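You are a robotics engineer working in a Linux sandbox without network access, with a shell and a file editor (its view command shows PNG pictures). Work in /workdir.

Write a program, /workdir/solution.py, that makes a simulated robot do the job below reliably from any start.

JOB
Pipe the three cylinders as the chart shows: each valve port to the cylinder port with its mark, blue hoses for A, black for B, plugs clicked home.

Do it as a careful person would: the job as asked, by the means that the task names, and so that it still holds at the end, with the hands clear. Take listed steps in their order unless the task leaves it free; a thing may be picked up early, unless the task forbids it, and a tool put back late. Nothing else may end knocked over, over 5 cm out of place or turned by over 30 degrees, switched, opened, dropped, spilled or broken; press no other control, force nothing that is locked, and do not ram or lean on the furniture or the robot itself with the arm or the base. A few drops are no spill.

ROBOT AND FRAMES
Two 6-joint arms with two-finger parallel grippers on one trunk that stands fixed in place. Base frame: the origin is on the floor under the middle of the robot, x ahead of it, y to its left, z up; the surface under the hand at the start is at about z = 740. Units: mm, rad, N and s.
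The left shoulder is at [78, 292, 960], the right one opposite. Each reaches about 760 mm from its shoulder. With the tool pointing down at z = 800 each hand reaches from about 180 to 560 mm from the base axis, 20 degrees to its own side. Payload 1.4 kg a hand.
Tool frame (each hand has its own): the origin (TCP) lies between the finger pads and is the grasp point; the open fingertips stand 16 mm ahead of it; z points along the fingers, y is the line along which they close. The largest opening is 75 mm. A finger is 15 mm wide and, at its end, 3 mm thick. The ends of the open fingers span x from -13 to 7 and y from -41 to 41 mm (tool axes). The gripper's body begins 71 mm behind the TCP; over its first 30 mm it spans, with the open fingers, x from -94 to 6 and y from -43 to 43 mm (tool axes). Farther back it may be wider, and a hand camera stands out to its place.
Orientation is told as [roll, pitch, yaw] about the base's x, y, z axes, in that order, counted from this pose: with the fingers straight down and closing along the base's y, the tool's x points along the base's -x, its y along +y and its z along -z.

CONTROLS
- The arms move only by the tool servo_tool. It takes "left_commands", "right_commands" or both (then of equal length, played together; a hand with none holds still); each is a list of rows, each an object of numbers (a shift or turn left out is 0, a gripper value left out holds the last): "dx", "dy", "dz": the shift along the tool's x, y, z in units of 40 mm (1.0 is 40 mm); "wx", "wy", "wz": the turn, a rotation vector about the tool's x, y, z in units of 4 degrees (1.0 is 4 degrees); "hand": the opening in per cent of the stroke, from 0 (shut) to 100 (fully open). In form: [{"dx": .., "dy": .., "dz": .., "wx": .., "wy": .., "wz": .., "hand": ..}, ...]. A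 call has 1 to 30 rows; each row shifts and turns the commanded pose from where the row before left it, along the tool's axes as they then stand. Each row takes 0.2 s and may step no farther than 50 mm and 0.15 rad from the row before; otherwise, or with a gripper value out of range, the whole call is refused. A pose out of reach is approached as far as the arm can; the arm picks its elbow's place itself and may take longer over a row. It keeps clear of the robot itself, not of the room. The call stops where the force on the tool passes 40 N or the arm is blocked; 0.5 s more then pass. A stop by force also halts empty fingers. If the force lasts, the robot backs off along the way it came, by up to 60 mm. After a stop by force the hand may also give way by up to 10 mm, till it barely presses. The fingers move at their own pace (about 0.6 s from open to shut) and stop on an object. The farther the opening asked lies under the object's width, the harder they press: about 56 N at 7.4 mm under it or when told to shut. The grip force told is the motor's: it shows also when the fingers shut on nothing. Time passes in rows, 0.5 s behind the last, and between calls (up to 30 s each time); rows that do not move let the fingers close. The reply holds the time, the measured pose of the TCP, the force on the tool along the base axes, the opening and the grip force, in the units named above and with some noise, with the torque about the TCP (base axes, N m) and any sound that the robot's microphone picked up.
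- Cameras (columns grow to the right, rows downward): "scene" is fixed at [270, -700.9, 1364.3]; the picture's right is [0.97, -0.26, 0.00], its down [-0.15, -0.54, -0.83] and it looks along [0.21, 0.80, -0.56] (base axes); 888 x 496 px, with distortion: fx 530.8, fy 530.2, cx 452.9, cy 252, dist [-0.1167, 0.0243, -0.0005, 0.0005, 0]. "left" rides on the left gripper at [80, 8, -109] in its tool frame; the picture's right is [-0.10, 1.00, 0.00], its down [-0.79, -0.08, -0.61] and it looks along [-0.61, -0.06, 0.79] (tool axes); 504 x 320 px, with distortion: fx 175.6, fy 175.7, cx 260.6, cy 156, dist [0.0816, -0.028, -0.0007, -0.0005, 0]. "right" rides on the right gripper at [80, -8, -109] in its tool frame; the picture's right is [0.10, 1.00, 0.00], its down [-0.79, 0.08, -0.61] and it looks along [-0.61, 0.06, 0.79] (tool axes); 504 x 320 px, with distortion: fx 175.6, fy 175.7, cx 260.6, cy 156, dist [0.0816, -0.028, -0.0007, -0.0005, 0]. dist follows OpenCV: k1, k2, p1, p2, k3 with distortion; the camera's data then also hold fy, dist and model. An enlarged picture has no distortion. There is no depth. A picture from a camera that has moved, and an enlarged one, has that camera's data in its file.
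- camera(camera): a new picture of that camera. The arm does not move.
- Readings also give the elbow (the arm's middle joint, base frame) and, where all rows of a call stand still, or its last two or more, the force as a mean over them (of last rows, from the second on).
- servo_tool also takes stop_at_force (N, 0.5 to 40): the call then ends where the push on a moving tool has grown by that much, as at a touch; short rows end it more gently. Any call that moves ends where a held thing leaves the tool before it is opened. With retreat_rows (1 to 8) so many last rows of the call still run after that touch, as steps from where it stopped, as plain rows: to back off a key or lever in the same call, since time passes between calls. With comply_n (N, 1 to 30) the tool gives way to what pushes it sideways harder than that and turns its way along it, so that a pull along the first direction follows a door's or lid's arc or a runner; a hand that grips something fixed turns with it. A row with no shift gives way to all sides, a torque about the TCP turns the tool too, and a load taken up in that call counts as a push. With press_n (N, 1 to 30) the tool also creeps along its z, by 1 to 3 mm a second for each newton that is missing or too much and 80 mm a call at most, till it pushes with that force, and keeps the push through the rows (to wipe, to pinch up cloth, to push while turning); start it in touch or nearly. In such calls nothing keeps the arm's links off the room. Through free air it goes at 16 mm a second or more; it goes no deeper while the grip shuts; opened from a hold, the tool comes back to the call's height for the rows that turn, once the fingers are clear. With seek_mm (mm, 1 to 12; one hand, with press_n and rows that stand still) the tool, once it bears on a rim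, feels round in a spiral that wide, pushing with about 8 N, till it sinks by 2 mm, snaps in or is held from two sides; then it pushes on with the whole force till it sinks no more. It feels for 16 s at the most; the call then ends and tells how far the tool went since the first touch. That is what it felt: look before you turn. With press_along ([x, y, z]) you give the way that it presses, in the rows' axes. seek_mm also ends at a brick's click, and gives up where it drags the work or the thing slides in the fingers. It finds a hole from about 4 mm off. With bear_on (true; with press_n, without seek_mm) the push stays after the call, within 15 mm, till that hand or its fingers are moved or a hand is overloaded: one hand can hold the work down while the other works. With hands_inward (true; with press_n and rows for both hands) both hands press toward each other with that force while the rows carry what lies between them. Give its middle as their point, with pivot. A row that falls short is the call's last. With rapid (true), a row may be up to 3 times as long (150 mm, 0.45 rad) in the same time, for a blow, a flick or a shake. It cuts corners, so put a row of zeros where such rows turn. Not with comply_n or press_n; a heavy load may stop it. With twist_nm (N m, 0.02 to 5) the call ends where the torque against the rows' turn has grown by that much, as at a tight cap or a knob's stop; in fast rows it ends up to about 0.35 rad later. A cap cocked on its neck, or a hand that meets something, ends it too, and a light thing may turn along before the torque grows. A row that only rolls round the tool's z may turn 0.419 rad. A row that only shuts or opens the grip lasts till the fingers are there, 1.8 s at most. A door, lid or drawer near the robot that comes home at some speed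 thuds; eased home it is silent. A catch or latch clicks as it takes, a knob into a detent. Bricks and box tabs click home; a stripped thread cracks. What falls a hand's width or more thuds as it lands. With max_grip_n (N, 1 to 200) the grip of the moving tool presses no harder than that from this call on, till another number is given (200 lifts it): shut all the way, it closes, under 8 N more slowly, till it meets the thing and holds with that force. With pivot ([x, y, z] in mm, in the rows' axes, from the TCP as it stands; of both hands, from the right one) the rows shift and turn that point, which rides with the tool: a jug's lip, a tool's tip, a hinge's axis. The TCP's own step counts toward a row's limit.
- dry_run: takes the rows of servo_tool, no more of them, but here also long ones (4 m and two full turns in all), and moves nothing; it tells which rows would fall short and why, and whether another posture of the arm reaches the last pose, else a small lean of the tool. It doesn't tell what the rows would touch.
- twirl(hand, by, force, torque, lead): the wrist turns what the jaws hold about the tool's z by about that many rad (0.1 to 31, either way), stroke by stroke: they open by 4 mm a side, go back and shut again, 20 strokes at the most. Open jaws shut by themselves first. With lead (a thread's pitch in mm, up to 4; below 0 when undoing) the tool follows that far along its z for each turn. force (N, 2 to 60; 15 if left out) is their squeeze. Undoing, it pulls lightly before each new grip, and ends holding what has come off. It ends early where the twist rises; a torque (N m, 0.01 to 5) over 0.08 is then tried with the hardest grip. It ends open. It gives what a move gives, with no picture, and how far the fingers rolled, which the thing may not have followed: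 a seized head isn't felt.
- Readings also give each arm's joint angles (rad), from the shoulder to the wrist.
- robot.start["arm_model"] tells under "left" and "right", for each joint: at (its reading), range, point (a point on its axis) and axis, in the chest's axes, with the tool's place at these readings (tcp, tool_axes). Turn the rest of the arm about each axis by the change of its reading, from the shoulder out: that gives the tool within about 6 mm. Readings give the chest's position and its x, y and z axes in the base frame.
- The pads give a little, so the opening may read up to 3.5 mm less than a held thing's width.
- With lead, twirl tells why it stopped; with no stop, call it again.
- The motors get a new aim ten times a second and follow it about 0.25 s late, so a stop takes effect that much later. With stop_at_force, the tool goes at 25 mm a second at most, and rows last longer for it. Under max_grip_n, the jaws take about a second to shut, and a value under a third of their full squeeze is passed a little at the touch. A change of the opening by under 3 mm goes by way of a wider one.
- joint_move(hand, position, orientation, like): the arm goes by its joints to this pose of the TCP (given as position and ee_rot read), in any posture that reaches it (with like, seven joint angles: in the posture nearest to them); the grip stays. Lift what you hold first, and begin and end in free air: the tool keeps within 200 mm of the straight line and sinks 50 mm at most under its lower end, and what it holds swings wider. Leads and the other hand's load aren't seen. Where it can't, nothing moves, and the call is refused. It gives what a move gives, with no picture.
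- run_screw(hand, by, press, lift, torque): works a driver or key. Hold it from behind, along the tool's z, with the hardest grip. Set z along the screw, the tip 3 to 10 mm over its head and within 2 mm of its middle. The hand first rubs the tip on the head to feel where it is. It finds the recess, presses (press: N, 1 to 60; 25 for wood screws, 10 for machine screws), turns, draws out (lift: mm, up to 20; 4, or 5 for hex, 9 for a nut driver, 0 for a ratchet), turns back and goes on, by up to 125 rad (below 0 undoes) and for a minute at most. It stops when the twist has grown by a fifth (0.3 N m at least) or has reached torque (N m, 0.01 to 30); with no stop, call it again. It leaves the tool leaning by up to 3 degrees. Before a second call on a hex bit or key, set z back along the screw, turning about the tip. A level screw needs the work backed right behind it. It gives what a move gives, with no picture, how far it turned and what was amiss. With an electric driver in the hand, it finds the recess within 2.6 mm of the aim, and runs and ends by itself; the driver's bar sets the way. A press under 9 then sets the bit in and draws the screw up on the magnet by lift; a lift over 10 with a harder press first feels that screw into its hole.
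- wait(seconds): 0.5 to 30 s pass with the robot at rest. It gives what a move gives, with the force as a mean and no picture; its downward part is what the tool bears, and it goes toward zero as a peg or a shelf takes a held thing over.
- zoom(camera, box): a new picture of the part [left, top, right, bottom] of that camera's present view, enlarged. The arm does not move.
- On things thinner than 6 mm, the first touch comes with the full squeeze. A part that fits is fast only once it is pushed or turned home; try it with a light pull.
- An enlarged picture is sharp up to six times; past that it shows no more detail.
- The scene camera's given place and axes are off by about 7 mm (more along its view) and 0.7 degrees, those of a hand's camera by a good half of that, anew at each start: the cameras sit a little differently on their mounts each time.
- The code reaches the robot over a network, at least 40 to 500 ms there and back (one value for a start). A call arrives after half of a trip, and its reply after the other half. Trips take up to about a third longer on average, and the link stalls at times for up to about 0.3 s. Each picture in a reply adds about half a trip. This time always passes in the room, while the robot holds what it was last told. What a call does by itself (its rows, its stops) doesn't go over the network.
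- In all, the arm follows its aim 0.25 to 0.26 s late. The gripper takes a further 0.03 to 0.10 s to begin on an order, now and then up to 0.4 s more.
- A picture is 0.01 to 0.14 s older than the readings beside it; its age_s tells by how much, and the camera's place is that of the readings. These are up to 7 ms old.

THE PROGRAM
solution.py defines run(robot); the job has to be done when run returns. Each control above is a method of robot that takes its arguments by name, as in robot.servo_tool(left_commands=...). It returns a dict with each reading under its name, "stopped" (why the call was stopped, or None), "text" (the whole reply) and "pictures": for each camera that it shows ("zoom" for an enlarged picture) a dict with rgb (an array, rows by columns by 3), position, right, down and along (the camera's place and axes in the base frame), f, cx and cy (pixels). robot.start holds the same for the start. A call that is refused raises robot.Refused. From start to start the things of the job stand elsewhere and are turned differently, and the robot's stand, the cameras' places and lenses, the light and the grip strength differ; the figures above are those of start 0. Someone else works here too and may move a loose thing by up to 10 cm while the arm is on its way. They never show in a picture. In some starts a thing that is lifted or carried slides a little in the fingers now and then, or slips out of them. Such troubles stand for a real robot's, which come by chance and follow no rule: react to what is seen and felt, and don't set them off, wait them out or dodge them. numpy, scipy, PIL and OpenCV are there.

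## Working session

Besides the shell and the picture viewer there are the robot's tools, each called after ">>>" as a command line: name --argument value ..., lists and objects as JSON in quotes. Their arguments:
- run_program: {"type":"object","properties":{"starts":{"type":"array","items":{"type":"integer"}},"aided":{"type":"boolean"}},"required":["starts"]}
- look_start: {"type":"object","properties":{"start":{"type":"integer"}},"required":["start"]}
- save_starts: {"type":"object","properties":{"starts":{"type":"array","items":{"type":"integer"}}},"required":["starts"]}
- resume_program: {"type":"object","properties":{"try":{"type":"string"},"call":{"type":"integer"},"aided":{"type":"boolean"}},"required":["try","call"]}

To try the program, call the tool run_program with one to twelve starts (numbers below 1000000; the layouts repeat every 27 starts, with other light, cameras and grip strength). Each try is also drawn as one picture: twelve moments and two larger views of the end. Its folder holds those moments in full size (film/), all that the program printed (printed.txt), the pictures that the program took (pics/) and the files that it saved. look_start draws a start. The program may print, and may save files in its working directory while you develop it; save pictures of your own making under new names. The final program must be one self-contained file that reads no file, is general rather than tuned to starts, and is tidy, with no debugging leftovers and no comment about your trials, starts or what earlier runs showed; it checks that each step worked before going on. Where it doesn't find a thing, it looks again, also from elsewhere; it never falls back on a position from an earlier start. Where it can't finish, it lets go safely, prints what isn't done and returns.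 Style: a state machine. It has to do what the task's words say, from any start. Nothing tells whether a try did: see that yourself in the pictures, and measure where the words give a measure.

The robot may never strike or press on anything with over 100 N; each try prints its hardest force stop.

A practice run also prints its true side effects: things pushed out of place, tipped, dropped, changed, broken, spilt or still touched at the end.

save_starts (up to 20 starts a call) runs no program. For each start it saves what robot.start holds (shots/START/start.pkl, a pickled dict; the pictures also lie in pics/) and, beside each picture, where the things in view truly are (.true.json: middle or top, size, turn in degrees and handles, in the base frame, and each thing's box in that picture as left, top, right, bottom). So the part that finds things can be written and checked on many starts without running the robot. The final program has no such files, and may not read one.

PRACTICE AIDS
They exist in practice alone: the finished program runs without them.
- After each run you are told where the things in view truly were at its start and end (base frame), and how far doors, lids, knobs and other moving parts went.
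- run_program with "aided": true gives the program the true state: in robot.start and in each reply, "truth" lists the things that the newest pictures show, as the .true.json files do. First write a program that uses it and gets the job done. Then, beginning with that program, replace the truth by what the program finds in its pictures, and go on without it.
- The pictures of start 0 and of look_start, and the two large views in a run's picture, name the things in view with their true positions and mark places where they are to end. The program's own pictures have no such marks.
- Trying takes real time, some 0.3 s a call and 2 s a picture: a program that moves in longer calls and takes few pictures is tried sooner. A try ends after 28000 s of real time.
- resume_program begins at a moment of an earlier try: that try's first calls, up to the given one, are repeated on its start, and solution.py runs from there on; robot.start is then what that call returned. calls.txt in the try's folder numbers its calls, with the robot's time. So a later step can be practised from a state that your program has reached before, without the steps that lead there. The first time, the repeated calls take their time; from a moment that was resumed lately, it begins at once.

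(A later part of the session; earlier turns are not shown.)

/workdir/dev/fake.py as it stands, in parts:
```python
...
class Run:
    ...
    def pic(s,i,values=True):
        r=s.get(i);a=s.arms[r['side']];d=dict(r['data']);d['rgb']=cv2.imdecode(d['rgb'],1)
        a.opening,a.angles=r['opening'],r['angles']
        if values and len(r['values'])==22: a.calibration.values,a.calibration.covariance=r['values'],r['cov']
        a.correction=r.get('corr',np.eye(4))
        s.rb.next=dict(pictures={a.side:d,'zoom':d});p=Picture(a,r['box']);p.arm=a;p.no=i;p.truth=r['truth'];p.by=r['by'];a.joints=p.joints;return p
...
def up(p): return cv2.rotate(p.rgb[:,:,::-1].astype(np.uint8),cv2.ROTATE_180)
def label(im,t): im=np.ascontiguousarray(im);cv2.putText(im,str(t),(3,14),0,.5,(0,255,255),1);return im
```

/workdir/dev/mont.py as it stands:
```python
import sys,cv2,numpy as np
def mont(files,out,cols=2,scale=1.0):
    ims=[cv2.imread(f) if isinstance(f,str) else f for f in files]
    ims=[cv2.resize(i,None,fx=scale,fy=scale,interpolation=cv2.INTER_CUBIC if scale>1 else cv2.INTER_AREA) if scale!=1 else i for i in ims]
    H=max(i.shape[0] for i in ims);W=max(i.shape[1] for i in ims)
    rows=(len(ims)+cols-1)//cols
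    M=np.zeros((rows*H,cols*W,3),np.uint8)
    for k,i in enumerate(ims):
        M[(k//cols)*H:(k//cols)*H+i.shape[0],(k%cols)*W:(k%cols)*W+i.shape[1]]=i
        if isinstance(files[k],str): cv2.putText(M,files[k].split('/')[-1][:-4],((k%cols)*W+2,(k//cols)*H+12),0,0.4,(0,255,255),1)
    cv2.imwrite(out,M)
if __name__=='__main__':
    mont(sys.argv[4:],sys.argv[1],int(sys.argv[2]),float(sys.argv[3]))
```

>>> run_program --starts '[0,1,2,4]' --aided true

```text
start 0: the program ran to its end; ended at 1218 s after 455 calls; force stops 0; side effects: none; picture: runs/020_start0/film.png
truly, at the start (base frame, mm): blue air hose middle [307.0, 34.0, 743.0]; blue hose plug middle [314.0, 262.0, 748.0], turned -2.0 degrees; blue hose plug middle [299.0, -195.0, 748.0], turned 178.0 degrees; black air hose middle [342.0, 159.0, 743.0]; black hose plug middle [354.0, 387.0, 748.0], turned 0.0 degrees; black hose plug middle [287.0, -59.0, 748.0], turned 155.0 degrees; blue air hose middle [361.0, 1.0, 743.0]; blue hose plug middle [374.0, 230.0, 748.0], turned -4.0 degrees; blue hose plug middle [345.0, -227.0, 748.0], turned 176.0 degrees; black air hose middle [420.0, 103.0, 743.0]; black hose plug middle [434.0, 331.0, 748.0], turned -4.0 degrees; black hose plug middle [406.0, -125.0, 748.0], turned 176.0 degrees; blue air hose middle [430.0, -23.0, 743.0]; blue hose plug middle [443.0, 205.0, 748.0], turned -3.0 degrees; blue hose plug middle [417.0, -251.0, 748.0], turned 177.0 degrees; black air hose middle [470.0, 67.0, 743.0]
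truly, at the end (base frame, mm): blue air hose middle [307.0, 34.0, 743.0]; blue hose plug middle [314.0, 262.0, 748.0], turned -2.0 degrees; blue hose plug middle [299.0, -195.0, 748.0], turned 178.0 degrees; black air hose middle [342.0, 159.0, 743.0]; black hose plug middle [354.0, 387.0, 748.0], turned 0.0 degrees; black hose plug middle [287.0, -59.0, 748.0], turned 155.0 degrees; blue air hose middle [361.0, 1.0, 743.0]; blue hose plug middle [374.0, 230.0, 748.0], turned -4.0 degrees; blue hose plug middle [345.0, -227.0, 748.0], turned 176.0 degrees; black air hose middle [420.0, 103.0, 743.0]; black hose plug middle [434.0, 331.0, 748.0], turned -4.0 degrees; black hose plug middle [406.0, -125.0, 748.0], turned 176.0 degrees; blue air hose middle [430.0, -23.0, 743.0]; blue hose plug middle [443.0, 205.0, 748.0], turned -3.0 degrees; blue hose plug middle [417.0, -251.0, 748.0], turned 177.0 degrees; black air hose middle [416.0, -124.0, 757.0]
1 plugged

start 1: the program ran to its end; ended at 767 s after 453 calls; force stops 0; side effects: none; picture: runs/020_start1/film.png
truly, at the start (base frame, mm): blue air hose middle [255.0, -138.0, 743.0]; blue hose plug middle [257.0, 90.0, 748.0], turned -1.0 degrees; blue hose plug middle [253.0, -367.0, 748.0], turned 179.0 degrees; black air hose middle [286.0, 19.0, 743.0]; black hose plug middle [274.0, 248.0, 748.0], turned 3.0 degrees; black hose plug middle [298.0, -209.0, 748.0], turned -177.0 degrees; blue air hose middle [346.0, -244.0, 743.0]; blue hose plug middle [336.0, -16.0, 748.0], turned 3.0 degrees; blue hose plug middle [357.0, -472.0, 748.0], turned -177.0 degrees; black air hose middle [369.0, -47.0, 743.0]; black hose plug middle [380.0, 181.0, 748.0], turned -3.0 degrees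; black hose plug middle [359.0, -275.0, 748.0], turned 179.0 degrees; blue air hose middle [438.0, -198.0, 743.0]; blue hose plug middle [440.0, 30.0, 748.0], turned 0.0 degrees; blue hose plug middle [437.0, -427.0, 748.0], turned 180.0 degrees; black air hose middle [421.0, -83.0, 743.0]
truly, at the end (base frame, mm): blue air hose middle [255.0, -138.0, 743.0]; blue hose plug middle [257.0, 90.0, 748.0], turned -1.0 degrees; blue hose plug middle [253.0, -367.0, 748.0], turned 179.0 degrees; black air hose middle [283.0, 20.0, 743.0]; black hose plug middle [274.0, 248.0, 748.0], turned 3.0 degrees; black hose plug middle [297.0, -208.0, 748.0], turned -174.0 degrees; blue air hose middle [346.0, -245.0, 743.0]; blue hose plug middle [335.0, -17.0, 748.0], turned 3.0 degrees; blue hose plug middle [358.0, -473.0, 748.0], turned -177.0 degrees; black air hose middle [373.0, -56.0, 743.0]; black hose plug middle [380.0, 171.0, 748.0], turned -9.0 degrees; black hose plug middle [399.0, -282.0, 748.0], turned -172.0 degrees; blue air hose middle [334.0, 89.0, 777.0]; blue hose plug middle [326.0, 77.0, 749.0], turned 76.0 degrees; blue hose plug middle [445.0, -5.0, 790.0], turned -96.0 degrees; black air hose middle [358.0, 107.0, 762.0]
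3 plugged

start 2: the program ran to its end; ended at 1239 s after 647 calls; force stops 0; side effects: none; picture: runs/020_start2/film.png
truly, at the start (base frame, mm): blue air hose middle [276.0, -170.0, 743.0]; blue hose plug middle [261.0, 58.0, 748.0], turned 4.0 degrees; blue hose plug middle [290.0, -398.0, 748.0], turned -176.0 degrees; black air hose middle [292.0, -39.0, 743.0]; black hose plug middle [286.0, 190.0, 748.0], turned 1.0 degrees; black hose plug middle [297.0, -267.0, 748.0], turned -179.0 degrees; blue air hose middle [344.0, -187.0, 743.0]; blue hose plug middle [335.0, 41.0, 748.0], turned 2.0 degrees; blue hose plug middle [352.0, -415.0, 748.0], turned -178.0 degrees; black air hose middle [371.0, -27.0, 743.0]; black hose plug middle [374.0, 202.0, 748.0], turned -1.0 degrees; black hose plug middle [369.0, -255.0, 748.0], turned 179.0 degrees; blue air hose middle [391.0, -176.0, 743.0]; blue hose plug middle [391.0, 52.0, 748.0], turned 0.0 degrees; blue hose plug middle [392.0, -405.0, 748.0], turned -180.0 degrees; black air hose middle [423.0, -17.0, 743.0]
truly, at the end (base frame, mm): blue air hose middle [277.0, -170.0, 743.0]; blue hose plug middle [271.0, 59.0, 748.0], turned -1.0 degrees; blue hose plug middle [290.0, -398.0, 748.0], turned -176.0 degrees; black air hose middle [289.0, -39.0, 743.0]; black hose plug middle [286.0, 190.0, 748.0], turned 1.0 degrees; black hose plug middle [297.0, -267.0, 748.0], turned -178.0 degrees; blue air hose middle [344.0, -166.0, 743.0]; blue hose plug middle [327.0, 62.0, 748.0], turned 10.0 degrees; blue hose plug middle [352.0, -395.0, 748.0], turned -178.0 degrees; black air hose middle [371.0, -27.0, 743.0]; black hose plug middle [374.0, 202.0, 748.0], turned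 -1.0 degrees; black hose plug middle [369.0, -255.0, 748.0], turned 179.0 degrees; blue air hose middle [288.0, 19.0, 755.0]; blue hose plug middle [445.0, 100.0, 790.0], turned -90.0 degrees; blue hose plug middle [331.0, -6.0, 757.0], turned -55.0 degrees; black air hose middle [350.0, 100.0, 768.0]
3 plugged

start 4: the program ran to its end; ended at 729 s after 483 calls; force stops 0; side effects: none; picture: runs/020_start4/film.png
truly, at the start (base frame, mm): blue air hose middle [254.0, -239.0, 743.0]; blue hose plug middle [247.0, -11.0, 748.0], turned 2.0 degrees; blue hose plug middle [260.0, -468.0, 748.0], turned -178.0 degrees; black air hose middle [283.0, -55.0, 743.0]; black hose plug middle [319.0, 170.0, 748.0], turned -9.0 degrees; black hose plug middle [230.0, -277.0, 748.0], turned 159.0 degrees; blue air hose middle [431.0, -264.0, 743.0]; blue hose plug middle [439.0, -36.0, 748.0], turned -2.0 degrees; blue hose plug middle [423.0, -492.0, 748.0], turned 178.0 degrees; black air hose middle [360.0, -108.0, 744.0]; black hose plug middle [373.0, 111.0, 748.0], turned -23.0 degrees; black hose plug middle [362.0, -328.0, 748.0], turned 161.0 degrees; blue air hose middle [359.0, -201.0, 743.0]; blue hose plug middle [385.0, 23.0, 748.0], turned 7.0 degrees; blue hose plug middle [334.0, -427.0, 748.0], turned 178.0 degrees; black air hose middle [424.0, -50.0, 743.0]
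truly, at the end (base frame, mm): blue air hose middle [253.0, -239.0, 743.0]; blue hose plug middle [247.0, -11.0, 748.0], turned 2.0 degrees; blue hose plug middle [260.0, -468.0, 748.0], turned -178.0 degrees; black air hose middle [283.0, -55.0, 743.0]; black hose plug middle [319.0, 170.0, 748.0], turned -9.0 degrees; black hose plug middle [230.0, -277.0, 748.0], turned 160.0 degrees; blue air hose middle [344.0, -261.0, 767.0]; blue hose plug middle [445.0, -207.0, 790.0], turned -90.0 degrees; blue hose plug middle [445.0, -350.0, 790.0], turned -90.0 degrees; black air hose middle [358.0, -106.0, 744.0]; black hose plug middle [371.0, 118.0, 748.0], turned -19.0 degrees; black hose plug middle [386.0, -332.0, 748.0], turned -173.0 degrees; blue air hose middle [344.0, -79.0, 760.0]; blue hose plug middle [446.0, 50.0, 790.0], turned -90.0 degrees; blue hose plug middle [310.0, -64.0, 749.0], turned 149.0 degrees; black air hose middle [356.0, 50.0, 762.0]
5 plugged
```

```bash
cd /workdir; cat > dev/lg <<'E'
#!/bin/bash
# short log
grep -v -E "^   (loc|steer|links|push (2|6) )|^(pick|align|recover) call" /workdir/runs/$1/dev.txt | cut -c1-${2:-150}
E
chmod +x dev/lg; for s in 0 1 2 4; do echo == $s; dev/lg 020_start$s; done
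```

```text
== 0
PLAN 9s right bla(-49,-211,-91|0.69) sw 12 ln 0 gc 1.0 -> c3B None c 10
   gap 16.1
   held 44 [(58, 0.91), (58, 0.91), (58, 0.91)] [-2.2  0.5 -1.4  2.1 -0.7  0.7]
   ! 68 servo_tool stopped in row 10 (right hand): the arm was blocked; the commanded pose is  []
   extra 68 {'heard': 'snap'}
   push 24 [15.9  0.6  0.5] [0.1, 0.4, 0.6] 16.0
PLAN none 1 ['blu(-203,212,88|0.97)', 'blu(-143,179,87|0.95)', 'blu(-75,154,87|0.95)', 'blu(-219,-245,-92|0.91)', 'blu(-173,-277,-94|0.91)', 'bla(-230
PLAN none 2 ['blu(-203,212,88|0.97)', 'blu(-143,179,87|0.95)', 'blu(-75,154,87|0.95)', 'blu(-219,-245,-92|0.91)', 'blu(-173,-277,-94|0.91)', 'bla(-230
PLAN none 3 ['blu(-203,212,88|0.97)', 'blu(-143,179,87|0.95)', 'blu(-75,154,87|0.95)', 'blu(-172,-276,-94|0.92)', 'blu(-218,-243,-91|0.92)', 'bla(-228
PLAN none 4 ['blu(-203,212,88|0.97)', 'blu(-143,179,87|0.95)', 'blu(-75,154,87|0.95)', 'blu(-219,-244,-92|0.92)', 'blu(-172,-276,-94|0.92)', 'bla(-229
PLAN none 5 ['blu(-203,210,88|0.98)', 'blu(-76,153,89|0.96)', 'blu(-143,179,87|0.95)', 'blu(-219,-244,-92|0.92)', 'bla(-164,337,90|0.92)', 'blu(-172,-
survey: no plug can be taken
PLAN none 1 ['blu(-203,213,88|0.98)', 'blu(-144,179,87|0.95)', 'blu(-76,155,88|0.95)', 'blu(-220,-244,-91|0.92)', 'bla(-164,338,90|0.90)', 'blu(-174,-
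PLAN none 2 ['blu(-203,213,88|0.98)', 'blu(-144,179,87|0.95)', 'blu(-76,155,88|0.95)', 'blu(-220,-244,-91|0.92)', 'bla(-164,338,90|0.90)', 'blu(-174,-
PLAN none 3 ['blu(-203,213,88|0.98)', 'blu(-144,179,87|0.95)', 'blu(-76,155,88|0.95)', 'blu(-172,-276,-94|0.92)', 'blu(-218,-244,-92|0.92)', 'bla(-164
PLAN none 4 ['blu(-203,213,88|0.98)', 'blu(-144,179,87|0.95)', 'blu(-76,155,88|0.95)', 'blu(-172,-276,-94|0.92)', 'blu(-219,-245,-92|0.92)', 'bla(-164
PLAN none 5 ['blu(-203,211,87|0.98)', 'blu(-143,178,86|0.96)', 'blu(-76,155,88|0.95)', 'blu(-172,-276,-94|0.92)', 'blu(-219,-245,-92|0.92)', 'bla(-164
survey: no plug can be taken
PLAN none 1 ['blu(-203,212,88|0.97)', 'blu(-75,154,88|0.96)', 'blu(-143,178,87|0.94)', 'bla(-163,337,90|0.92)', 'blu(-174,-276,-95|0.90)', 'blu(-220,-
PLAN none 2 ['blu(-203,212,88|0.97)', 'blu(-75,154,88|0.96)', 'blu(-143,178,87|0.94)', 'bla(-163,337,90|0.92)', 'blu(-174,-276,-95|0.90)', 'blu(-220,-
PLAN none 3 ['blu(-203,212,88|0.97)', 'blu(-75,154,88|0.96)', 'blu(-143,178,87|0.94)', 'bla(-163,337,90|0.92)', 'blu(-172,-276,-94|0.91)', 'blu(-218,-
PLAN none 4 ['blu(-203,212,88|0.97)', 'blu(-75,154,88|0.96)', 'blu(-143,178,87|0.94)', 'bla(-163,337,90|0.92)', 'blu(-219,-245,-92|0.91)', 'blu(-172,-
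PLAN none 5 ['blu(-203,211,87|0.99)', 'blu(-76,153,89|0.96)', 'blu(-144,178,86|0.94)', 'bla(-163,337,90|0.92)', 'blu(-219,-245,-92|0.91)', 'blu(-172,-
survey: no plug can be taken
PLAN none 1 ['blu(-202,212,88|0.97)', 'blu(-143,178,87|0.95)', 'blu(-75,153,87|0.93)', 'bla(-163,336,90|0.92)', 'blu(-174,-277,-95|0.91)', 'blu(-220,-
PLAN none 2 ['blu(-202,212,88|0.97)', 'blu(-143,178,87|0.95)', 'blu(-75,153,87|0.93)', 'bla(-163,336,90|0.92)', 'blu(-174,-277,-95|0.91)', 'blu(-220,-
PLAN none 3 ['blu(-202,212,88|0.97)', 'blu(-143,178,87|0.95)', 'blu(-75,153,87|0.93)', 'bla(-163,336,90|0.92)', 'blu(-218,-243,-92|0.91)', 'blu(-174,-
PLAN none 4 ['blu(-202,212,88|0.97)', 'blu(-143,178,87|0.95)', 'blu(-75,156,87|0.94)', 'blu(-219,-244,-92|0.92)', 'blu(-172,-277,-94|0.92)', 'bla(-163
PLAN none 5 ['blu(-203,211,88|0.99)', 'blu(-143,178,85|0.95)', 'blu(-76,153,89|0.95)', 'bla(-164,337,90|0.92)', 'blu(-219,-244,-92|0.92)', 'blu(-172,-
survey: no plug can be taken
PLAN none 1 ['blu(-203,212,89|0.97)', 'blu(-143,179,87|0.95)', 'blu(-75,154,87|0.94)', 'blu(-173,-277,-94|0.92)', 'blu(-220,-245,-92|0.90)', 'bla(-163
PLAN none 2 ['blu(-203,212,89|0.97)', 'blu(-143,179,87|0.95)', 'blu(-75,154,87|0.94)', 'blu(-173,-277,-94|0.92)', 'blu(-220,-245,-92|0.90)', 'bla(-163
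PLAN none 3 ['blu(-203,212,89|0.97)', 'blu(-143,179,87|0.95)', 'blu(-75,154,87|0.94)', 'blu(-173,-277,-94|0.92)', 'blu(-218,-243,-92|0.91)', 'bla(-163
PLAN none 4 ['blu(-203,212,89|0.97)', 'blu(-143,179,87|0.95)', 'blu(-75,156,86|0.94)', 'blu(-219,-244,-92|0.92)', 'blu(-173,-277,-94|0.92)', 'bla(-163
PLAN none 5 ['blu(-203,211,87|0.98)', 'blu(-144,178,87|0.95)', 'blu(-77,153,89|0.95)', 'blu(-219,-244,-92|0.92)', 'blu(-173,-277,-94|0.92)', 'bla(-164
survey: no plug can be taken
PLAN none 1 ['blu(-203,212,88|0.97)', 'blu(-143,179,86|0.95)', 'blu(-76,153,88|0.95)', 'bla(-163,337,90|0.91)', 'blu(-220,-245,-93|0.90)', 'blu(-173,-
PLAN none 2 ['blu(-203,212,88|0.97)', 'blu(-143,179,86|0.95)', 'blu(-76,153,88|0.95)', 'bla(-163,337,90|0.91)', 'blu(-220,-245,-93|0.90)', 'blu(-173,-
PLAN none 3 ['blu(-203,212,88|0.97)', 'blu(-143,179,86|0.95)', 'blu(-76,153,88|0.95)', 'blu(-218,-243,-92|0.91)', 'blu(-172,-275,-94|0.91)', 'bla(-163
PLAN none 4 ['blu(-203,212,88|0.97)', 'blu(-143,179,86|0.95)', 'blu(-76,153,88|0.95)', 'blu(-218,-243,-92|0.91)', 'blu(-172,-275,-94|0.91)', 'bla(-163
PLAN none 5 ['blu(-203,211,88|0.99)', 'blu(-76,153,89|0.95)', 'blu(-143,179,86|0.95)', 'blu(-218,-243,-92|0.91)', 'bla(-164,337,90|0.91)', 'blu(-172,-
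survey: no plug can be taken
PLAN none 1 ['blu(-203,212,88|0.97)', 'blu(-76,153,89|0.94)', 'blu(-143,179,86|0.94)', 'blu(-173,-278,-94|0.91)', 'blu(-220,-245,-92|0.90)', 'bla(-230
PLAN none 2 ['blu(-203,212,88|0.97)', 'blu(-76,153,89|0.94)', 'blu(-143,179,86|0.94)', 'blu(-173,-278,-94|0.91)', 'blu(-220,-245,-92|0.90)', 'bla(-230
PLAN none 3 ['blu(-203,212,88|0.97)', 'blu(-76,153,89|0.94)', 'blu(-143,179,86|0.94)', 'blu(-218,-243,-92|0.91)', 'blu(-173,-278,-94|0.91)', 'bla(-228
PLAN none 4 ['blu(-203,212,88|0.97)', 'blu(-76,153,89|0.94)', 'blu(-143,179,86|0.94)', 'blu(-218,-243,-92|0.91)', 'blu(-173,-278,-94|0.91)', 'bla(-229
PLAN none 5 ['blu(-203,211,88|0.98)', 'blu(-75,154,89|0.95)', 'blu(-143,178,86|0.94)', 'blu(-218,-243,-92|0.91)', 'bla(-164,337,90|0.91)', 'blu(-173,-
survey: no plug can be taken
PLAN none 1 ['blu(-202,212,88|0.97)', 'blu(-143,179,86|0.95)', 'blu(-76,153,88|0.94)', 'blu(-173,-278,-94|0.91)', 'blu(-220,-245,-92|0.90)', 'bla(-163
PLAN none 2 ['blu(-202,212,88|0.97)', 'blu(-143,179,86|0.95)', 'blu(-76,153,88|0.94)', 'blu(-173,-278,-94|0.91)', 'blu(-220,-245,-92|0.90)', 'bla(-163
PLAN none 3 ['blu(-202,212,88|0.97)', 'blu(-143,179,86|0.95)', 'blu(-76,153,88|0.94)', 'blu(-173,-278,-94|0.91)', 'blu(-218,-243,-92|0.91)', 'bla(-163
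PLAN none 4 ['blu(-202,212,88|0.97)', 'blu(-143,179,86|0.95)', 'blu(-75,156,87|0.94)', 'blu(-219,-245,-92|0.91)', 'blu(-173,-278,-94|0.91)', 'bla(-163
PLAN none 5 ['blu(-203,211,88|0.99)', 'blu(-143,179,86|0.95)', 'blu(-75,156,87|0.94)', 'blu(-219,-245,-92|0.91)', 'blu(-173,-278,-94|0.91)', 'bla(-164
survey: no plug can be taken
Not done: no plug is home in valve 1A, valve 1B, valve 2A, valve 2B, valve 3A, valve 3B, cylinder 1A, cylinder 1B, cylinder 2A, cylinder 2B, cylinder 
END calls 455 real 1886
== 1
PLAN 9s left bla(-47,244,93|0.81) sw -24 ln -0 gc 2.1 -> c1B None c 13
   gap 16.0
   held 44 [(58, 0.91), (58, 0.91), (58, 0.91)] [-1.  -0.2 -2.2 -1.5 -1.3  0.2]
   ! 64 servo_tool stopped in row 10 (left hand): the arm was blocked (hand on something outsi []
   extra 64 {'heard': 'snap'}
   push 24 [20.7  0.2 -0.9] [-0.6, -1.3, -0.9] 16.0
PLAN 6s right bla(-93,-42,-72|0.79) sw 12 ln 0 gc 3.2 -> v1B None c 3
   gap 15.4
   held 63 [(58, 0.9), (58, 0.93), (58, 0.93)] [-7.1  0.1  1.  13.5  2.6 -0.2]
   extra 104 {'heard': 'snap'}
   push 24 [ 20.1 -11.2   5.8] [-27.1, -4.5, 3.2] 15.2
PLAN 8s right blu(-29,128,90|0.87) sw 0 ln -22 gc 4.3 -> v3A None c 8
   gap 13.9
   held 82 [(58, 0.59), (58, 0.6), (58, 0.47)] [ -6.7  -0.3   6.7  -2.6 -21.6  -0.8]
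align: the plug sits too badly in the fingers for valve 3A
   ! 145 servo_tool None ["right hand out of reach, approached as far as the arm can: row 4 (row 4: the arm would meet the robot's body; short by 12.0
PLAN 14s right blu(-133,-62,-37|0.89) sw 0 ln 0 gc 7.4 -> v3A None c 13
   gap 15.9
   held 97 [(58, 0.81), (58, 0.81), (58, 0.83)] [-0.3  0.8 -5.6  1.  -6.   1.7]
   ! 180 servo_tool stopped in row 10 (right hand): the arm was blocked; the commanded pose is  []
   push 24 [ 6.4 -2.1 -1.1] [0.9, 2.2, -1.0] 15.9
   ! 182 servo_tool stopped in row 13 (right hand): the arm was blocked; the commanded pose is  []
   push 30 [ 7.9 -5.2 -0.8] [1.4, 4.5, -0.7] 15.9
   ! 184 servo_tool stopped in row 13 (right hand): the arm was blocked; the commanded pose is  []
   push 34 [ 7.4 -7.1 -1.6] [0.8, 4.0, -1.0] 15.9
   held 101 [(58, 0.72), (58, 0.72), (58, 0.71)] [ 2.4  0.  -1.5  0.9 -0.7  1.1]
   ! 196 servo_tool stopped in row 10 (right hand): the arm was blocked; the commanded pose is  []
   push 24 [22.3  3.2  6.4] [0.8, 3.1, -0.5] 15.9
   ! 198 servo_tool stopped in row 13 (right hand): the arm was blocked; the commanded pose is  []
   push 30 [23.4  1.7  7. ] [1.7, 4.3, -1.0] 15.9
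   ! 200 servo_tool stopped in row 13 (right hand): the arm was blocked; the commanded pose is  []
   push 34 [22.8  0.3  6.3] [1.5, 3.4, -0.7] 15.9
   held 105 [(58, 0.72), (58, 0.71), (58, 0.74)] [-1.3  0.   0.6  0.2  0.9 -0.1]
   ! 214 servo_tool stopped in row 10 (right hand): the arm was blocked; the commanded pose is  []
   push 24 [ 9.4 -1.5 -0.7] [0.2, 4.8, -0.6] 15.9
   ! 216 servo_tool stopped in row 13 (right hand): the arm was blocked; the commanded pose is  []
   push 30 [ 9.1 -5.7 -1.1] [1.2, 4.5, -1.1] 15.9
   ! 218 servo_tool stopped in row 13 (right hand): the arm was blocked; the commanded pose is  []
   push 34 [ 8.7 -8.4 -1.3] [1.8, 2.9, -1.0] 15.9
   held 109 [(58, 0.76), (58, 0.78), (58, 0.76)] [ 1.7 -0.1 -1.   1.9 -0.9  0.2]
   ! 230 servo_tool stopped in row 10 (right hand): the arm was blocked; the commanded pose is  []
   push 24 [22.5  2.1  6.7] [1.5, 3.0, -0.4] 15.9
   ! 232 servo_tool stopped in row 13 (right hand): the arm was blocked; the commanded pose is  []
   push 30 [23.4  0.5  7.1] [0.9, 4.5, -0.3] 15.9
   ! 234 servo_tool stopped in row 13 (right hand): the arm was blocked; the commanded pose is  []
   push 34 [23.  -1.6  6.7] [0.7, 4.8, -0.9] 15.9
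   held 113 [(58, 0.72), (58, 0.74), (58, 0.78)] [ 0.2 -0.1 -0.  -1.8 -0.8  0.1]
   ! 248 servo_tool stopped in row 10 (right hand): the arm was blocked; the commanded pose is  []
   push 24 [22.5  1.6  5.6] [2.0, 2.9, -0.4] 15.9
   ! 250 servo_tool stopped in row 13 (right hand): the arm was blocked; the commanded pose is  []
   push 30 [22.8 -0.2  5.9] [1.6, 4.0, -0.8] 15.9
   ! 252 servo_tool stopped in row 14 (right hand): the arm was blocked; the commanded pose is  []
   push 34 [24.1 -1.6  6. ] [1.4, 4.0, -0.5] 15.9
   held 117 [(58, 0.78), (58, 0.76), (58, 0.9)] [-1.4 -0.5  2.6  1.4 -5.5 -2. ]
   ! 263 servo_tool stopped in row 10 (right hand): the arm was blocked; the commanded pose is  []
   push 24 [22.   1.2  5.8] [1.8, 2.3, -1.2] 15.9
   ! 265 servo_tool stopped in row 13 (right hand): the arm was blocked; the commanded pose is  []
   push 30 [22.7 -0.5  6.1] [2.4, 4.2, -0.4] 15.9
   ! 267 servo_tool stopped in row 13 (right hand): the arm was blocked; the commanded pose is  []
   push 34 [22.1 -3.1  5.5] [2.3, 3.1, -1.8] 15.9
back_out: the plug does not go into valve 3A
PLAN 11s right blu(-35,-157,-95|0.90) sw 12 ln 12 gc 3.2 -> v1A None c 18
   gap 14.0
   held 132 [(58, 0.6), (58, 0.64), (58, 0.64)] [-0.7  0.1 -2.6  8.2 -2.1  0.6]
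   push 24 [ 13.9 -11.3   2.7] [-32.4, -9.3, 1.7] 14.0
   extra 304 {'heard': 'snap'}
PLAN 7s right blu(-140,-39,-1|0.89) sw 0 ln 0 gc 5.3 -> c1A None c 5
   ! 324 servo_tool None ["right hand out of reach, approached as far as the arm can: row 4 (row 4: the arm would meet the robot's body; short by 14.0
pick: the right arm was stopped
PLAN 7s right blu(-141,-39,-1|0.90) sw 12 ln 0 gc 8.9 -> c1A None c 9
   ! 341 servo_tool None ["right hand out of reach, approached as far as the arm can: row 4 (row 4: the arm would meet the robot's body; short by 15.0
pick: the right arm was stopped
PLAN 7s right blu(-140,-39,-1|0.89) sw -12 ln -0 gc 13.1 -> c1A None c 13
   ! 358 servo_tool None ["right hand out of reach, approached as far as the arm can: row 4 (row 4: the arm would meet the robot's body; short by 13.0
pick: the right arm was stopped
PLAN 10s right blu(-140,-39,-1|0.90) sw 24 ln 0 gc 16.7 -> c1A None c 17
   gap 14.0
   held 184 [(58, 0.59), (58, 0.6), (58, 0.67)] [-2.6  0.4  1.4 22.6  0.5 -0.2]
enter: a place is out of the right arm's reach
   ! 385 servo_tool None ["right hand out of reach, approached as far as the arm can: row 3 (row 3: the arm would meet the robot's body; short by 4.0 
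PLAN none 1 ['blu(-212,190,90|0.99)', 'blu(-134,81,95|0.94)', 'blu(-214,-268,-90|0.93)', 'blu(-144,178,-10|0.90)', 'bla(-196,350,93|0.89)', 'blu(-109,
PLAN none 2 ['blu(-212,190,90|0.99)', 'blu(-134,81,95|0.94)', 'blu(-214,-268,-90|0.93)', 'blu(-110,-373,-87|0.92)', 'bla(-172,-105,-85|0.91)', 'blu(-1
PLAN 34s left blu(-129,228,-104|0.63) sw 0 ln 0 gc 8.0 -> c1A None c 8
pick: the plug is not where it was seen
PLAN none 1 ['blu(-211,189,89|1.00)', 'blu(-134,81,95|0.94)', 'bla(-195,350,92|0.92)', 'blu(-214,-268,-90|0.91)', 'blu(-143,178,-10|0.89)', 'blu(-109,
PLAN none 2 ['blu(-211,189,89|1.00)', 'blu(-134,81,95|0.94)', 'blu(-215,-266,-91|0.93)', 'blu(-111,-372,-87|0.92)', 'bla(-195,350,92|0.92)', 'bla(-172
PLAN 26s left blu(-129,229,-107|0.62) sw 12 ln 0 gc 12.0 -> c1A None c 12
pick: the plug is not where it was seen
Not done: no plug is home in valve 2A, valve 2B, valve 3A, valve 3B, cylinder 1A, cylinder 2A, cylinder 2B, cylinder 3A, cylinder 3B
END calls 453 real 1080
== 2
PLAN 10s right bla(-56,-99,93|0.58) sw 0 ln 0 gc 0.0 -> v1B None c 12
pick: the plug is not where it was seen
PLAN 9s left bla(-35,314,87|0.83) sw 0 ln -12 gc 2.5 -> c1B None c 14
   gap 13.7
   held 55 [(58, 0.76), (58, 0.72), (58, 0.76)] [-11.4   0.3   0.4  18.1   2.   -2.1]
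   held 59 [(58, 0.74), (58, 0.59), (58, 0.74)] [ 5.1 -0.6 -1.8  4.7 -0.9  0.7]
   held 63 [(58, 0.72), (58, 0.71), (58, 0.76)] [-1.9  0.5  0.6  1.8  0.3 -0.4]
   ! 101 servo_tool stopped in row 10 (left hand): the arm was blocked; the commanded pose is n []
   push 24 [ 6.6  3.2 -6.3] [-0.1, -0.9, -1.0] 13.6
   ! 103 servo_tool stopped in row 13 (left hand): the arm was blocked; the commanded pose is n []
   push 30 [ 6.7  3.7 -5.7] [1.5, 0.1, -2.6] 13.6
   ! 105 servo_tool stopped in row 13 (left hand): the arm was blocked; the commanded pose is n []
   push 34 [ 6.6  3.7 -6.2] [0.6, 1.5, -0.7] 13.6
   held 67 [(58, 0.72), (58, 0.72), (58, 0.72)] [ 2.6 -0.7 -1.   1.7  0.2  0.4]
   ! 119 servo_tool stopped in row 10 (left hand): the arm was blocked; the commanded pose is n []
   extra 119 {'heard': 'snap'}
   push 24 [11.9  1.   1.5] [-0.8, 0.3, 1.1] 13.5
PLAN 7s right bla(-65,-36,-72|0.72) sw 0 ln 0 gc 7.6 -> v1B None c 8
   gap 15.8
   held 86 [(58, 0.62), (58, 0.67), (58, 0.64)] [ -5.9  -0.8   1.4   2.8 -16.   -1.3]
align: the plug sits too badly in the fingers for valve 1B
PLAN 8s right bla(-123,52,-30|0.79) sw 0 ln 0 gc 8.0 -> v1B None c 8
   gap 16.0
   held 101 [(58, 0.55), (58, 0.57), (58, 0.48)] [-11.2  -0.3   0.9  -0.3   8.2   2.6]
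   held 105 [(58, 0.48), (58, 0.48), (58, 0.47)] [0. 0. 0. 0. 0. 0.]
   held 109 [(58, 0.4), (58, 0.34), (58, 0.28)] [0. 0. 0. 0. 0. 0.]
   held 113 [(58, 0.5), (58, 0.55), (58, 0.52)] [ 6.9  1.6 -1.3 -0.3  3.3 -5.9]
   held 117 [(58, 0.48), (58, 0.45), (58, 0.52)] [-2.5 -0.4  0.5  1.5  0.8 -0.7]
   held 121 [(58, 0.5), (58, 0.55), (58, 0.47)] [-12.3  -0.4   3.    4.1   7.7   1.7]
back_out: the plug does not go into valve 1B
PLAN 10s left bla(-122,52,-30|0.79) sw 0 ln 0 gc 11.0 -> v1B None c 11
   gap 15.6
   held 136 [(58, 0.41), (58, 0.43), (58, 0.41)] [0. 0. 0. 0. 0. 0.]
   held 140 [(58, 0.31), (58, 0.31), (58, 0.33)] [0. 0. 0. 0. 0. 0.]
   push 24 [15.9  4.7 -0.9] [-30.4, 6.1, -0.7] 15.6
   ! 292 servo_tool stopped in row 14 (left hand): the arm was blocked; the commanded pose is n []
   push 30 [12.1  3.8 -1.1] [-1.3, -1.8, -0.9] 15.6
   ! 294 servo_tool stopped in row 16 (left hand): the arm was blocked; the commanded pose is n []
   push 34 [13.2  3.9 -1.2] [-2.6, -1.7, -0.6] 15.6
   held 144 [(58, 0.47), (58, 0.43), (58, 0.28)] [0. 0. 0. 0. 0. 0.]
   held 148 [(58, 0.47), (58, 0.38), (58, 0.36)] [0. 0. 0. 0. 0. 0.]
   held 152 [(58, 0.4), (58, 0.41), (58, 0.26)] [0. 0. 0. 0. 0. 0.]
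   held 156 [(58, 0.48), (58, 0.38), (58, 0.5)] [0. 0. 0. 0. 0. 0.]
back_out: the plug does not go into valve 1B
PLAN 11s right bla(-124,60,-19|0.75) sw 12 ln 0 gc 14.6 -> v1B None c 15
   gap 15.9
   held 171 [(58, 0.53), (58, 0.4), (58, 0.38)] [-8.6 -0.7 -0.3 -1.9  6.9  0.8]
   held 175 [(58, 0.41), (58, 0.31), (58, 0.47)] [0. 0. 0. 0. 0. 0.]
   held 179 [(58, 0.34), (58, 0.43), (58, 0.41)] [0. 0. 0. 0. 0. 0.]
   held 183 [(58, 0.38), (58, 0.41), (58, 0.26)] [0. 0. 0. 0. 0. 0.]
   held 187 [(58, 0.5), (58, 0.41), (58, 0.48)] [0. 0. 0. 0. 0. 0.]
   held 191 [(58, 0.43), (58, 0.45), (58, 0.52)] [-8.1  1.7  4.5  3.6  9.6 -5.6]
back_out: the plug does not go into valve 1B
PLAN 8s right bla(-122,57,-26|0.79) sw -12 ln -0 gc 17.9 -> v1B None c 18
   gap 15.8
   held 206 [(58, 0.4), (58, 0.43), (58, 0.43)] [0. 0. 0. 0. 0. 0.]
   held 210 [(58, 0.6), (58, 0.57), (58, 0.62)] [ 2.4 -0.3 -4.9 -0.9  6.6  3.2]
   held 214 [(58, 0.69), (58, 0.67), (58, 0.67)] [-1.2  0.3  2.1 -1.5  7.6 -0.3]
   push 24 [17.  -4.5 -3. ] [-23.1, -1.1, 0.2] 15.8
   extra 490 {'heard': 'snap'}
PLAN 10s right blu(-74,-304,-90|0.88) sw 0 ln 0 gc 0.0 -> c3A None c 18
pick: the fingers shut to 0 mm, not on the plug alone
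PLAN 8s right blu(-78,152,89|0.92) sw 0 ln 0 gc 0.9 -> c1A None c 18
   gap 16.0
   held 244 [(58, 0.98), (58, 0.97), (58, 0.98)] [-1.  -0.6 -4.2  0.6 -0.4  0.3]
   held 248 [(58, 0.97), (58, 0.91), (58, 0.91)] [ 1.3 -0.  -0.7  0.1 -0.2 -0.2]
   ! 560 servo_tool stopped in row 10 (right hand): the arm was blocked; the commanded pose is  []
   extra 560 {'heard': 'snap'}
   push 24 [22.1 -4.  -4.4] [-0.5, 4.5, 2.3] 16.0
PLAN 6s right blu(-76,-194,-85|0.88) sw 0 ln 0 gc 0.0 -> v1A None c 0
   gap 15.7
   held 267 [(58, 0.86), (58, 0.84), (58, 0.9)] [-3.3 -1.5 -1.2  2.8 -1.6 -3. ]
   held 271 [(58, 0.79), (58, 0.88), (58, 0.88)] [ -1.4   0.4   4.7   2.3 -13.8   2.2]
align: the plug sits too badly in the fingers for valve 1A
PLAN none 1 ['blu(-115,-294,-88|0.94)', 'blu(-177,-298,-86|0.92)', 'bla(-182,292,91|0.92)', 'blu(-196,158,88|0.89)', 'bla(-94,304,89|0.87)', 'bla(-99,
PLAN none 2 ['blu(-178,-297,-87|0.94)', 'blu(-115,-294,-88|0.94)', 'bla(-182,292,91|0.92)', 'bla(-171,-164,-89|0.91)', 'blu(-196,158,88|0.89)', 'bla(-
PLAN 17s right blu(-135,89,26|0.86) sw 0 ln 0 gc 8.0 -> v1A None c 8
pick: the plug is not where it was seen
Not done: no plug is home in valve 1A, valve 2A, valve 2B, valve 3A, valve 3B, cylinder 2A, cylinder 2B, cylinder 3A, cylinder 3B
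END calls 647 real 1596
== 4
PLAN 11s right blu(-45,-343,-91|0.81) sw 12 ln 0 gc 1.0 -> c3A None c 9
   gap 15.9
   held 44 [(58, 0.83), (58, 0.91), (58, 0.72)] [-3.6  0.5 -2.6  4.  -1.   0.6]
   ! 66 servo_tool stopped in row 10 (right hand): the arm was blocked (hand on something outs []
   push 24 [18.2  1.  -1.6] [-1.3, 0.5, -0.7] 15.9
   ! 68 servo_tool stopped in row 13 (right hand): the arm was blocked (hand on something outs []
   push 30 [19.3  1.1 -0.9] [2.5, 0.1, -2.3] 15.9
   ! 70 servo_tool stopped in row 13 (right hand): the arm was blocked (hand on something outs []
   push 34 [19.9  1.2 -0.6] [3.3, 0.0, -4.3] 15.9
   held 48 [(58, 0.78), (58, 0.83), (58, 0.86)] [ 0.7 -0.1 -0.2  1.2  2.  -0.1]
   ! 84 servo_tool stopped in row 10 (right hand): the arm was blocked; the commanded pose is  []
   push 24 [ 9.2  0.4 -0.9] [-2.6, -0.1, -1.5] 15.9
   ! 86 servo_tool stopped in row 13 (right hand): the arm was blocked; the commanded pose is  []
   push 30 [ 7.9 -0.  -1.9] [-0.7, -0.1, 0.4] 15.9
   ! 88 servo_tool stopped in row 12 (right hand): the arm was blocked; the commanded pose is  []
   push 34 [ 8.1 -0.3 -2. ] [-0.2, -0.1, -1.0] 15.9
   held 52 [(58, 0.86), (58, 0.91), (58, 0.76)] [-0.1  0.   0.   2.1  0.  -0.4]
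   ! 101 servo_tool stopped in row 10 (right hand): the arm was blocked (hand on something outs []
   push 24 [19.   1.5  1.1] [-1.7, 0.0, -0.7] 15.9
   ! 103 servo_tool stopped in row 13 (right hand): the arm was blocked (hand on something outs []
   push 30 [20.2  1.5  2.2] [1.6, 0.1, -2.1] 15.9
   ! 105 servo_tool stopped in row 13 (right hand): the arm was blocked (hand on something outs []
   push 34 [21.2  1.8  3. ] [3.7, 0.4, -3.5] 15.9
   held 56 [(58, 0.98), (58, 0.83), (58, 0.81)] [-2.4 -0.   1.2  0.6  3.2 -0.1]
   ! 119 servo_tool stopped in row 10 (right hand): the arm was blocked (hand on something outs []
   push 24 [16.7 -0.3 -0.4] [-1.0, 0.1, -0.1] 15.8
   ! 121 servo_tool stopped in row 14 (right hand): the arm was blocked (hand on something outs []
   push 30 [19.   0.2  1.7] [5.0, -1.0, -6.6] 15.8
   ! 123 servo_tool stopped in row 13 (right hand): the arm was blocked (hand on something outs []
   push 34 [17.8  0.2  0.8] [2.6, 0.2, -3.4] 15.8
   held 60 [(58, 0.97), (58, 0.93), (58, 0.64)] [-2.8 -0.1  1.1  1.4  1.8 -0.9]
   held 64 [(58, 0.97), (58, 0.95), (58, 0.95)] [-0.1  0.1 -0.   0.8  0.2  0.1]
   ! 145 servo_tool stopped in row 10 (right hand): the arm was blocked (hand on something outs []
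   push 24 [13.1  0.4 -3.7] [-0.3, 1.3, -0.5] 15.7
   ! 147 servo_tool stopped in row 13 (right hand): the arm was blocked (hand on something outs []
   push 30 [13.6  0.6 -3.1] [1.4, -0.1, -2.7] 15.7
   ! 149 servo_tool stopped in row 13 (right hand): the arm was blocked (hand on something outs []
   push 34 [14.2  0.7 -2.7] [0.9, 0.7, -2.5] 15.7
back_out: the plug does not go into cylinder 3A
PLAN 12s left bla(-38,329,89|0.79) sw -12 ln -12 gc 3.1 -> c1B None c 8
   gap 14.0
   held 79 [(58, 0.71), (58, 0.69), (58, 0.69)] [ 1.5 -0.6 -2.5 -5.8 -4.4  0.5]
   ! 189 servo_tool stopped in row 10 (left hand): the arm was blocked; the commanded pose is n []
   extra 189 {'heard': 'snap'}
   push 24 [21.4  0.5 -1.4] [-2.0, -1.4, -0.9] 13.9
PLAN none 1 ['blu(-221,137,91|0.98)', 'blu(-83,173,92|0.94)', 'blu(-133,-279,-95|0.91)', 'bla(-94,262,65|0.90)', 'blu(-207,-319,-88|0.87)', 'bla(-148,
PLAN 16s right bla(-60,-35,-77|0.83) sw 0 ln 0 gc 0.0 -> v1B None c 0
   gap 15.8
   held 106 [(58, 0.9), (58, 0.9), (58, 0.9)] [-4.1  0.4 -0.6  1.  -0.   0.3]
   extra 239 {'heard': 'snap'}
   push 24 [21.8  1.4  0.6] [-31.3, -5.2, -1.1] 15.8
PLAN 11s right blu(-52,143,14|0.79) sw 0 ln 0 gc 0.0 -> v3A None c 15
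   gap 15.6
   held 125 [(58, 0.74), (58, 0.79), (58, 0.78)] [-1.6 -0.7  0.6  0.4  0.9 -2.8]
   ! 275 servo_tool stopped in row 10 (right hand): the arm was blocked; the commanded pose is  []
   extra 275 {'heard': 'snap'}
   push 24 [16.7 -2.7  0.7] [-2.0, -0.6, 1.3] 15.6
PLAN 7s right blu(-140,-210,-36|0.82) sw 0 ln 0 gc 8.0 -> c3A None c 8
   gap 15.4
   held 144 [(58, 0.98), (58, 0.98), (58, 1.0)] [ 0.4  0.3 -0.  10.  -1.4 -0.2]
   ! 312 servo_tool stopped in row 10 (right hand): the arm was blocked; the commanded pose is  []
   extra 312 {'heard': 'snap'}
   push 24 [17.4  0.2 -0.6] [-1.5, 0.4, -0.2] 15.4
PLAN 8s right blu(-83,174,90|0.95) sw 0 ln 0 gc 0.4 -> c1A None c 25
   gap 16.0
   held 163 [(58, 1.0), (58, 0.9), (58, 0.88)] [-2.5  0.2 -1.6  1.   0.1  0.7]
   extra 348 {'heard': 'snap'}
   push 24 [23.9  0.8 -0.3] [-26.2, -4.5, -1.2] 16.0
PLAN 7s right blu(-124,-188,-95|0.82) sw 0 ln 0 gc 8.0 -> v1A None c 8
pick: the fingers shut to 3 mm, not on the plug alone
PLAN 8s right blu(-109,-190,-89|0.71) sw 12 ln 0 gc 4.0 -> v1A None c 4
   gap 15.9
   held 193 [(58, 0.66), (58, 0.76), (58, 0.53)] [ -3.8  -0.1  -1.1   0.7 -11.6  -2.2]
   ! 403 servo_tool stopped in row 10 (right hand): the arm was blocked; the commanded pose is  []
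   push 24 [10.  -0.8  1.8] [-5.3, -2.8, 0.3] 15.9
   ! 405 servo_tool stopped in row 13 (right hand): the arm was blocked; the commanded pose is  []
   push 30 [12.  -2.1  4. ] [-3.7, -0.3, 0.2] 15.9
   ! 407 servo_tool stopped in row 14 (right hand): the arm was blocked; the commanded pose is  []
   push 34 [17.6 -1.8  5.9] [-3.3, -0.4, 1.3] 15.9
align: the plug sits too badly in the fingers for valve 1A
PLAN 7s right blu(-120,-7,-39|0.65) sw 0 ln 0 gc 8.0 -> v1A None c 8
pick: the plug is not where it was seen
PLAN 8s right blu(-121,-8,-41|0.58) sw 12 ln 0 gc 12.0 -> v1A None c 12
pick: the plug is not where it was seen
PLAN 7s right blu(-120,-8,-42|0.59) sw -12 ln -0 gc 15.0 -> v1A None c 15
pick: the plug is not where it was seen
PLAN 9s right blu(-120,-7,-39|0.61) sw 24 ln 0 gc 19.1 -> v1A None c 19
pick: the fingers shut to 0 mm, not on the plug alone
PLAN 7s right blu(-115,-14,-29|0.62) sw -24 ln -0 gc 22.1 -> v1A None c 22
pick: the plug is not where it was seen
Not done: no plug is home in valve 1A, valve 2A, valve 2B, valve 3B, cylinder 2A, cylinder 2B, cylinder 3B
END calls 483 real 1120
```

```bash
cd /workdir/dev; cat > hv.py <<'E'
from fake import *
# in-hand views: hv.py run:no,no ...
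ims=[]
for arg in sys.argv[1:]:
    n,ids=arg.split(':');R=Run(n)
    for i in map(int,ids.split(',')):
        p=R.pic(i);im=up(p);ims.append(label(cv2.resize(im[:, 92:412],None,fx=.95,fy=.95),n[-1]+':%d'%i))
mont(ims,'/workdir/v/a.png',5)
E
python3 hv.py 020_start1:44,63,82,97,101,132,184 020_start2:55,67,86,101,136,171,244,267,271 020_start4:44,56,79,193
```

```text
(no output)
```

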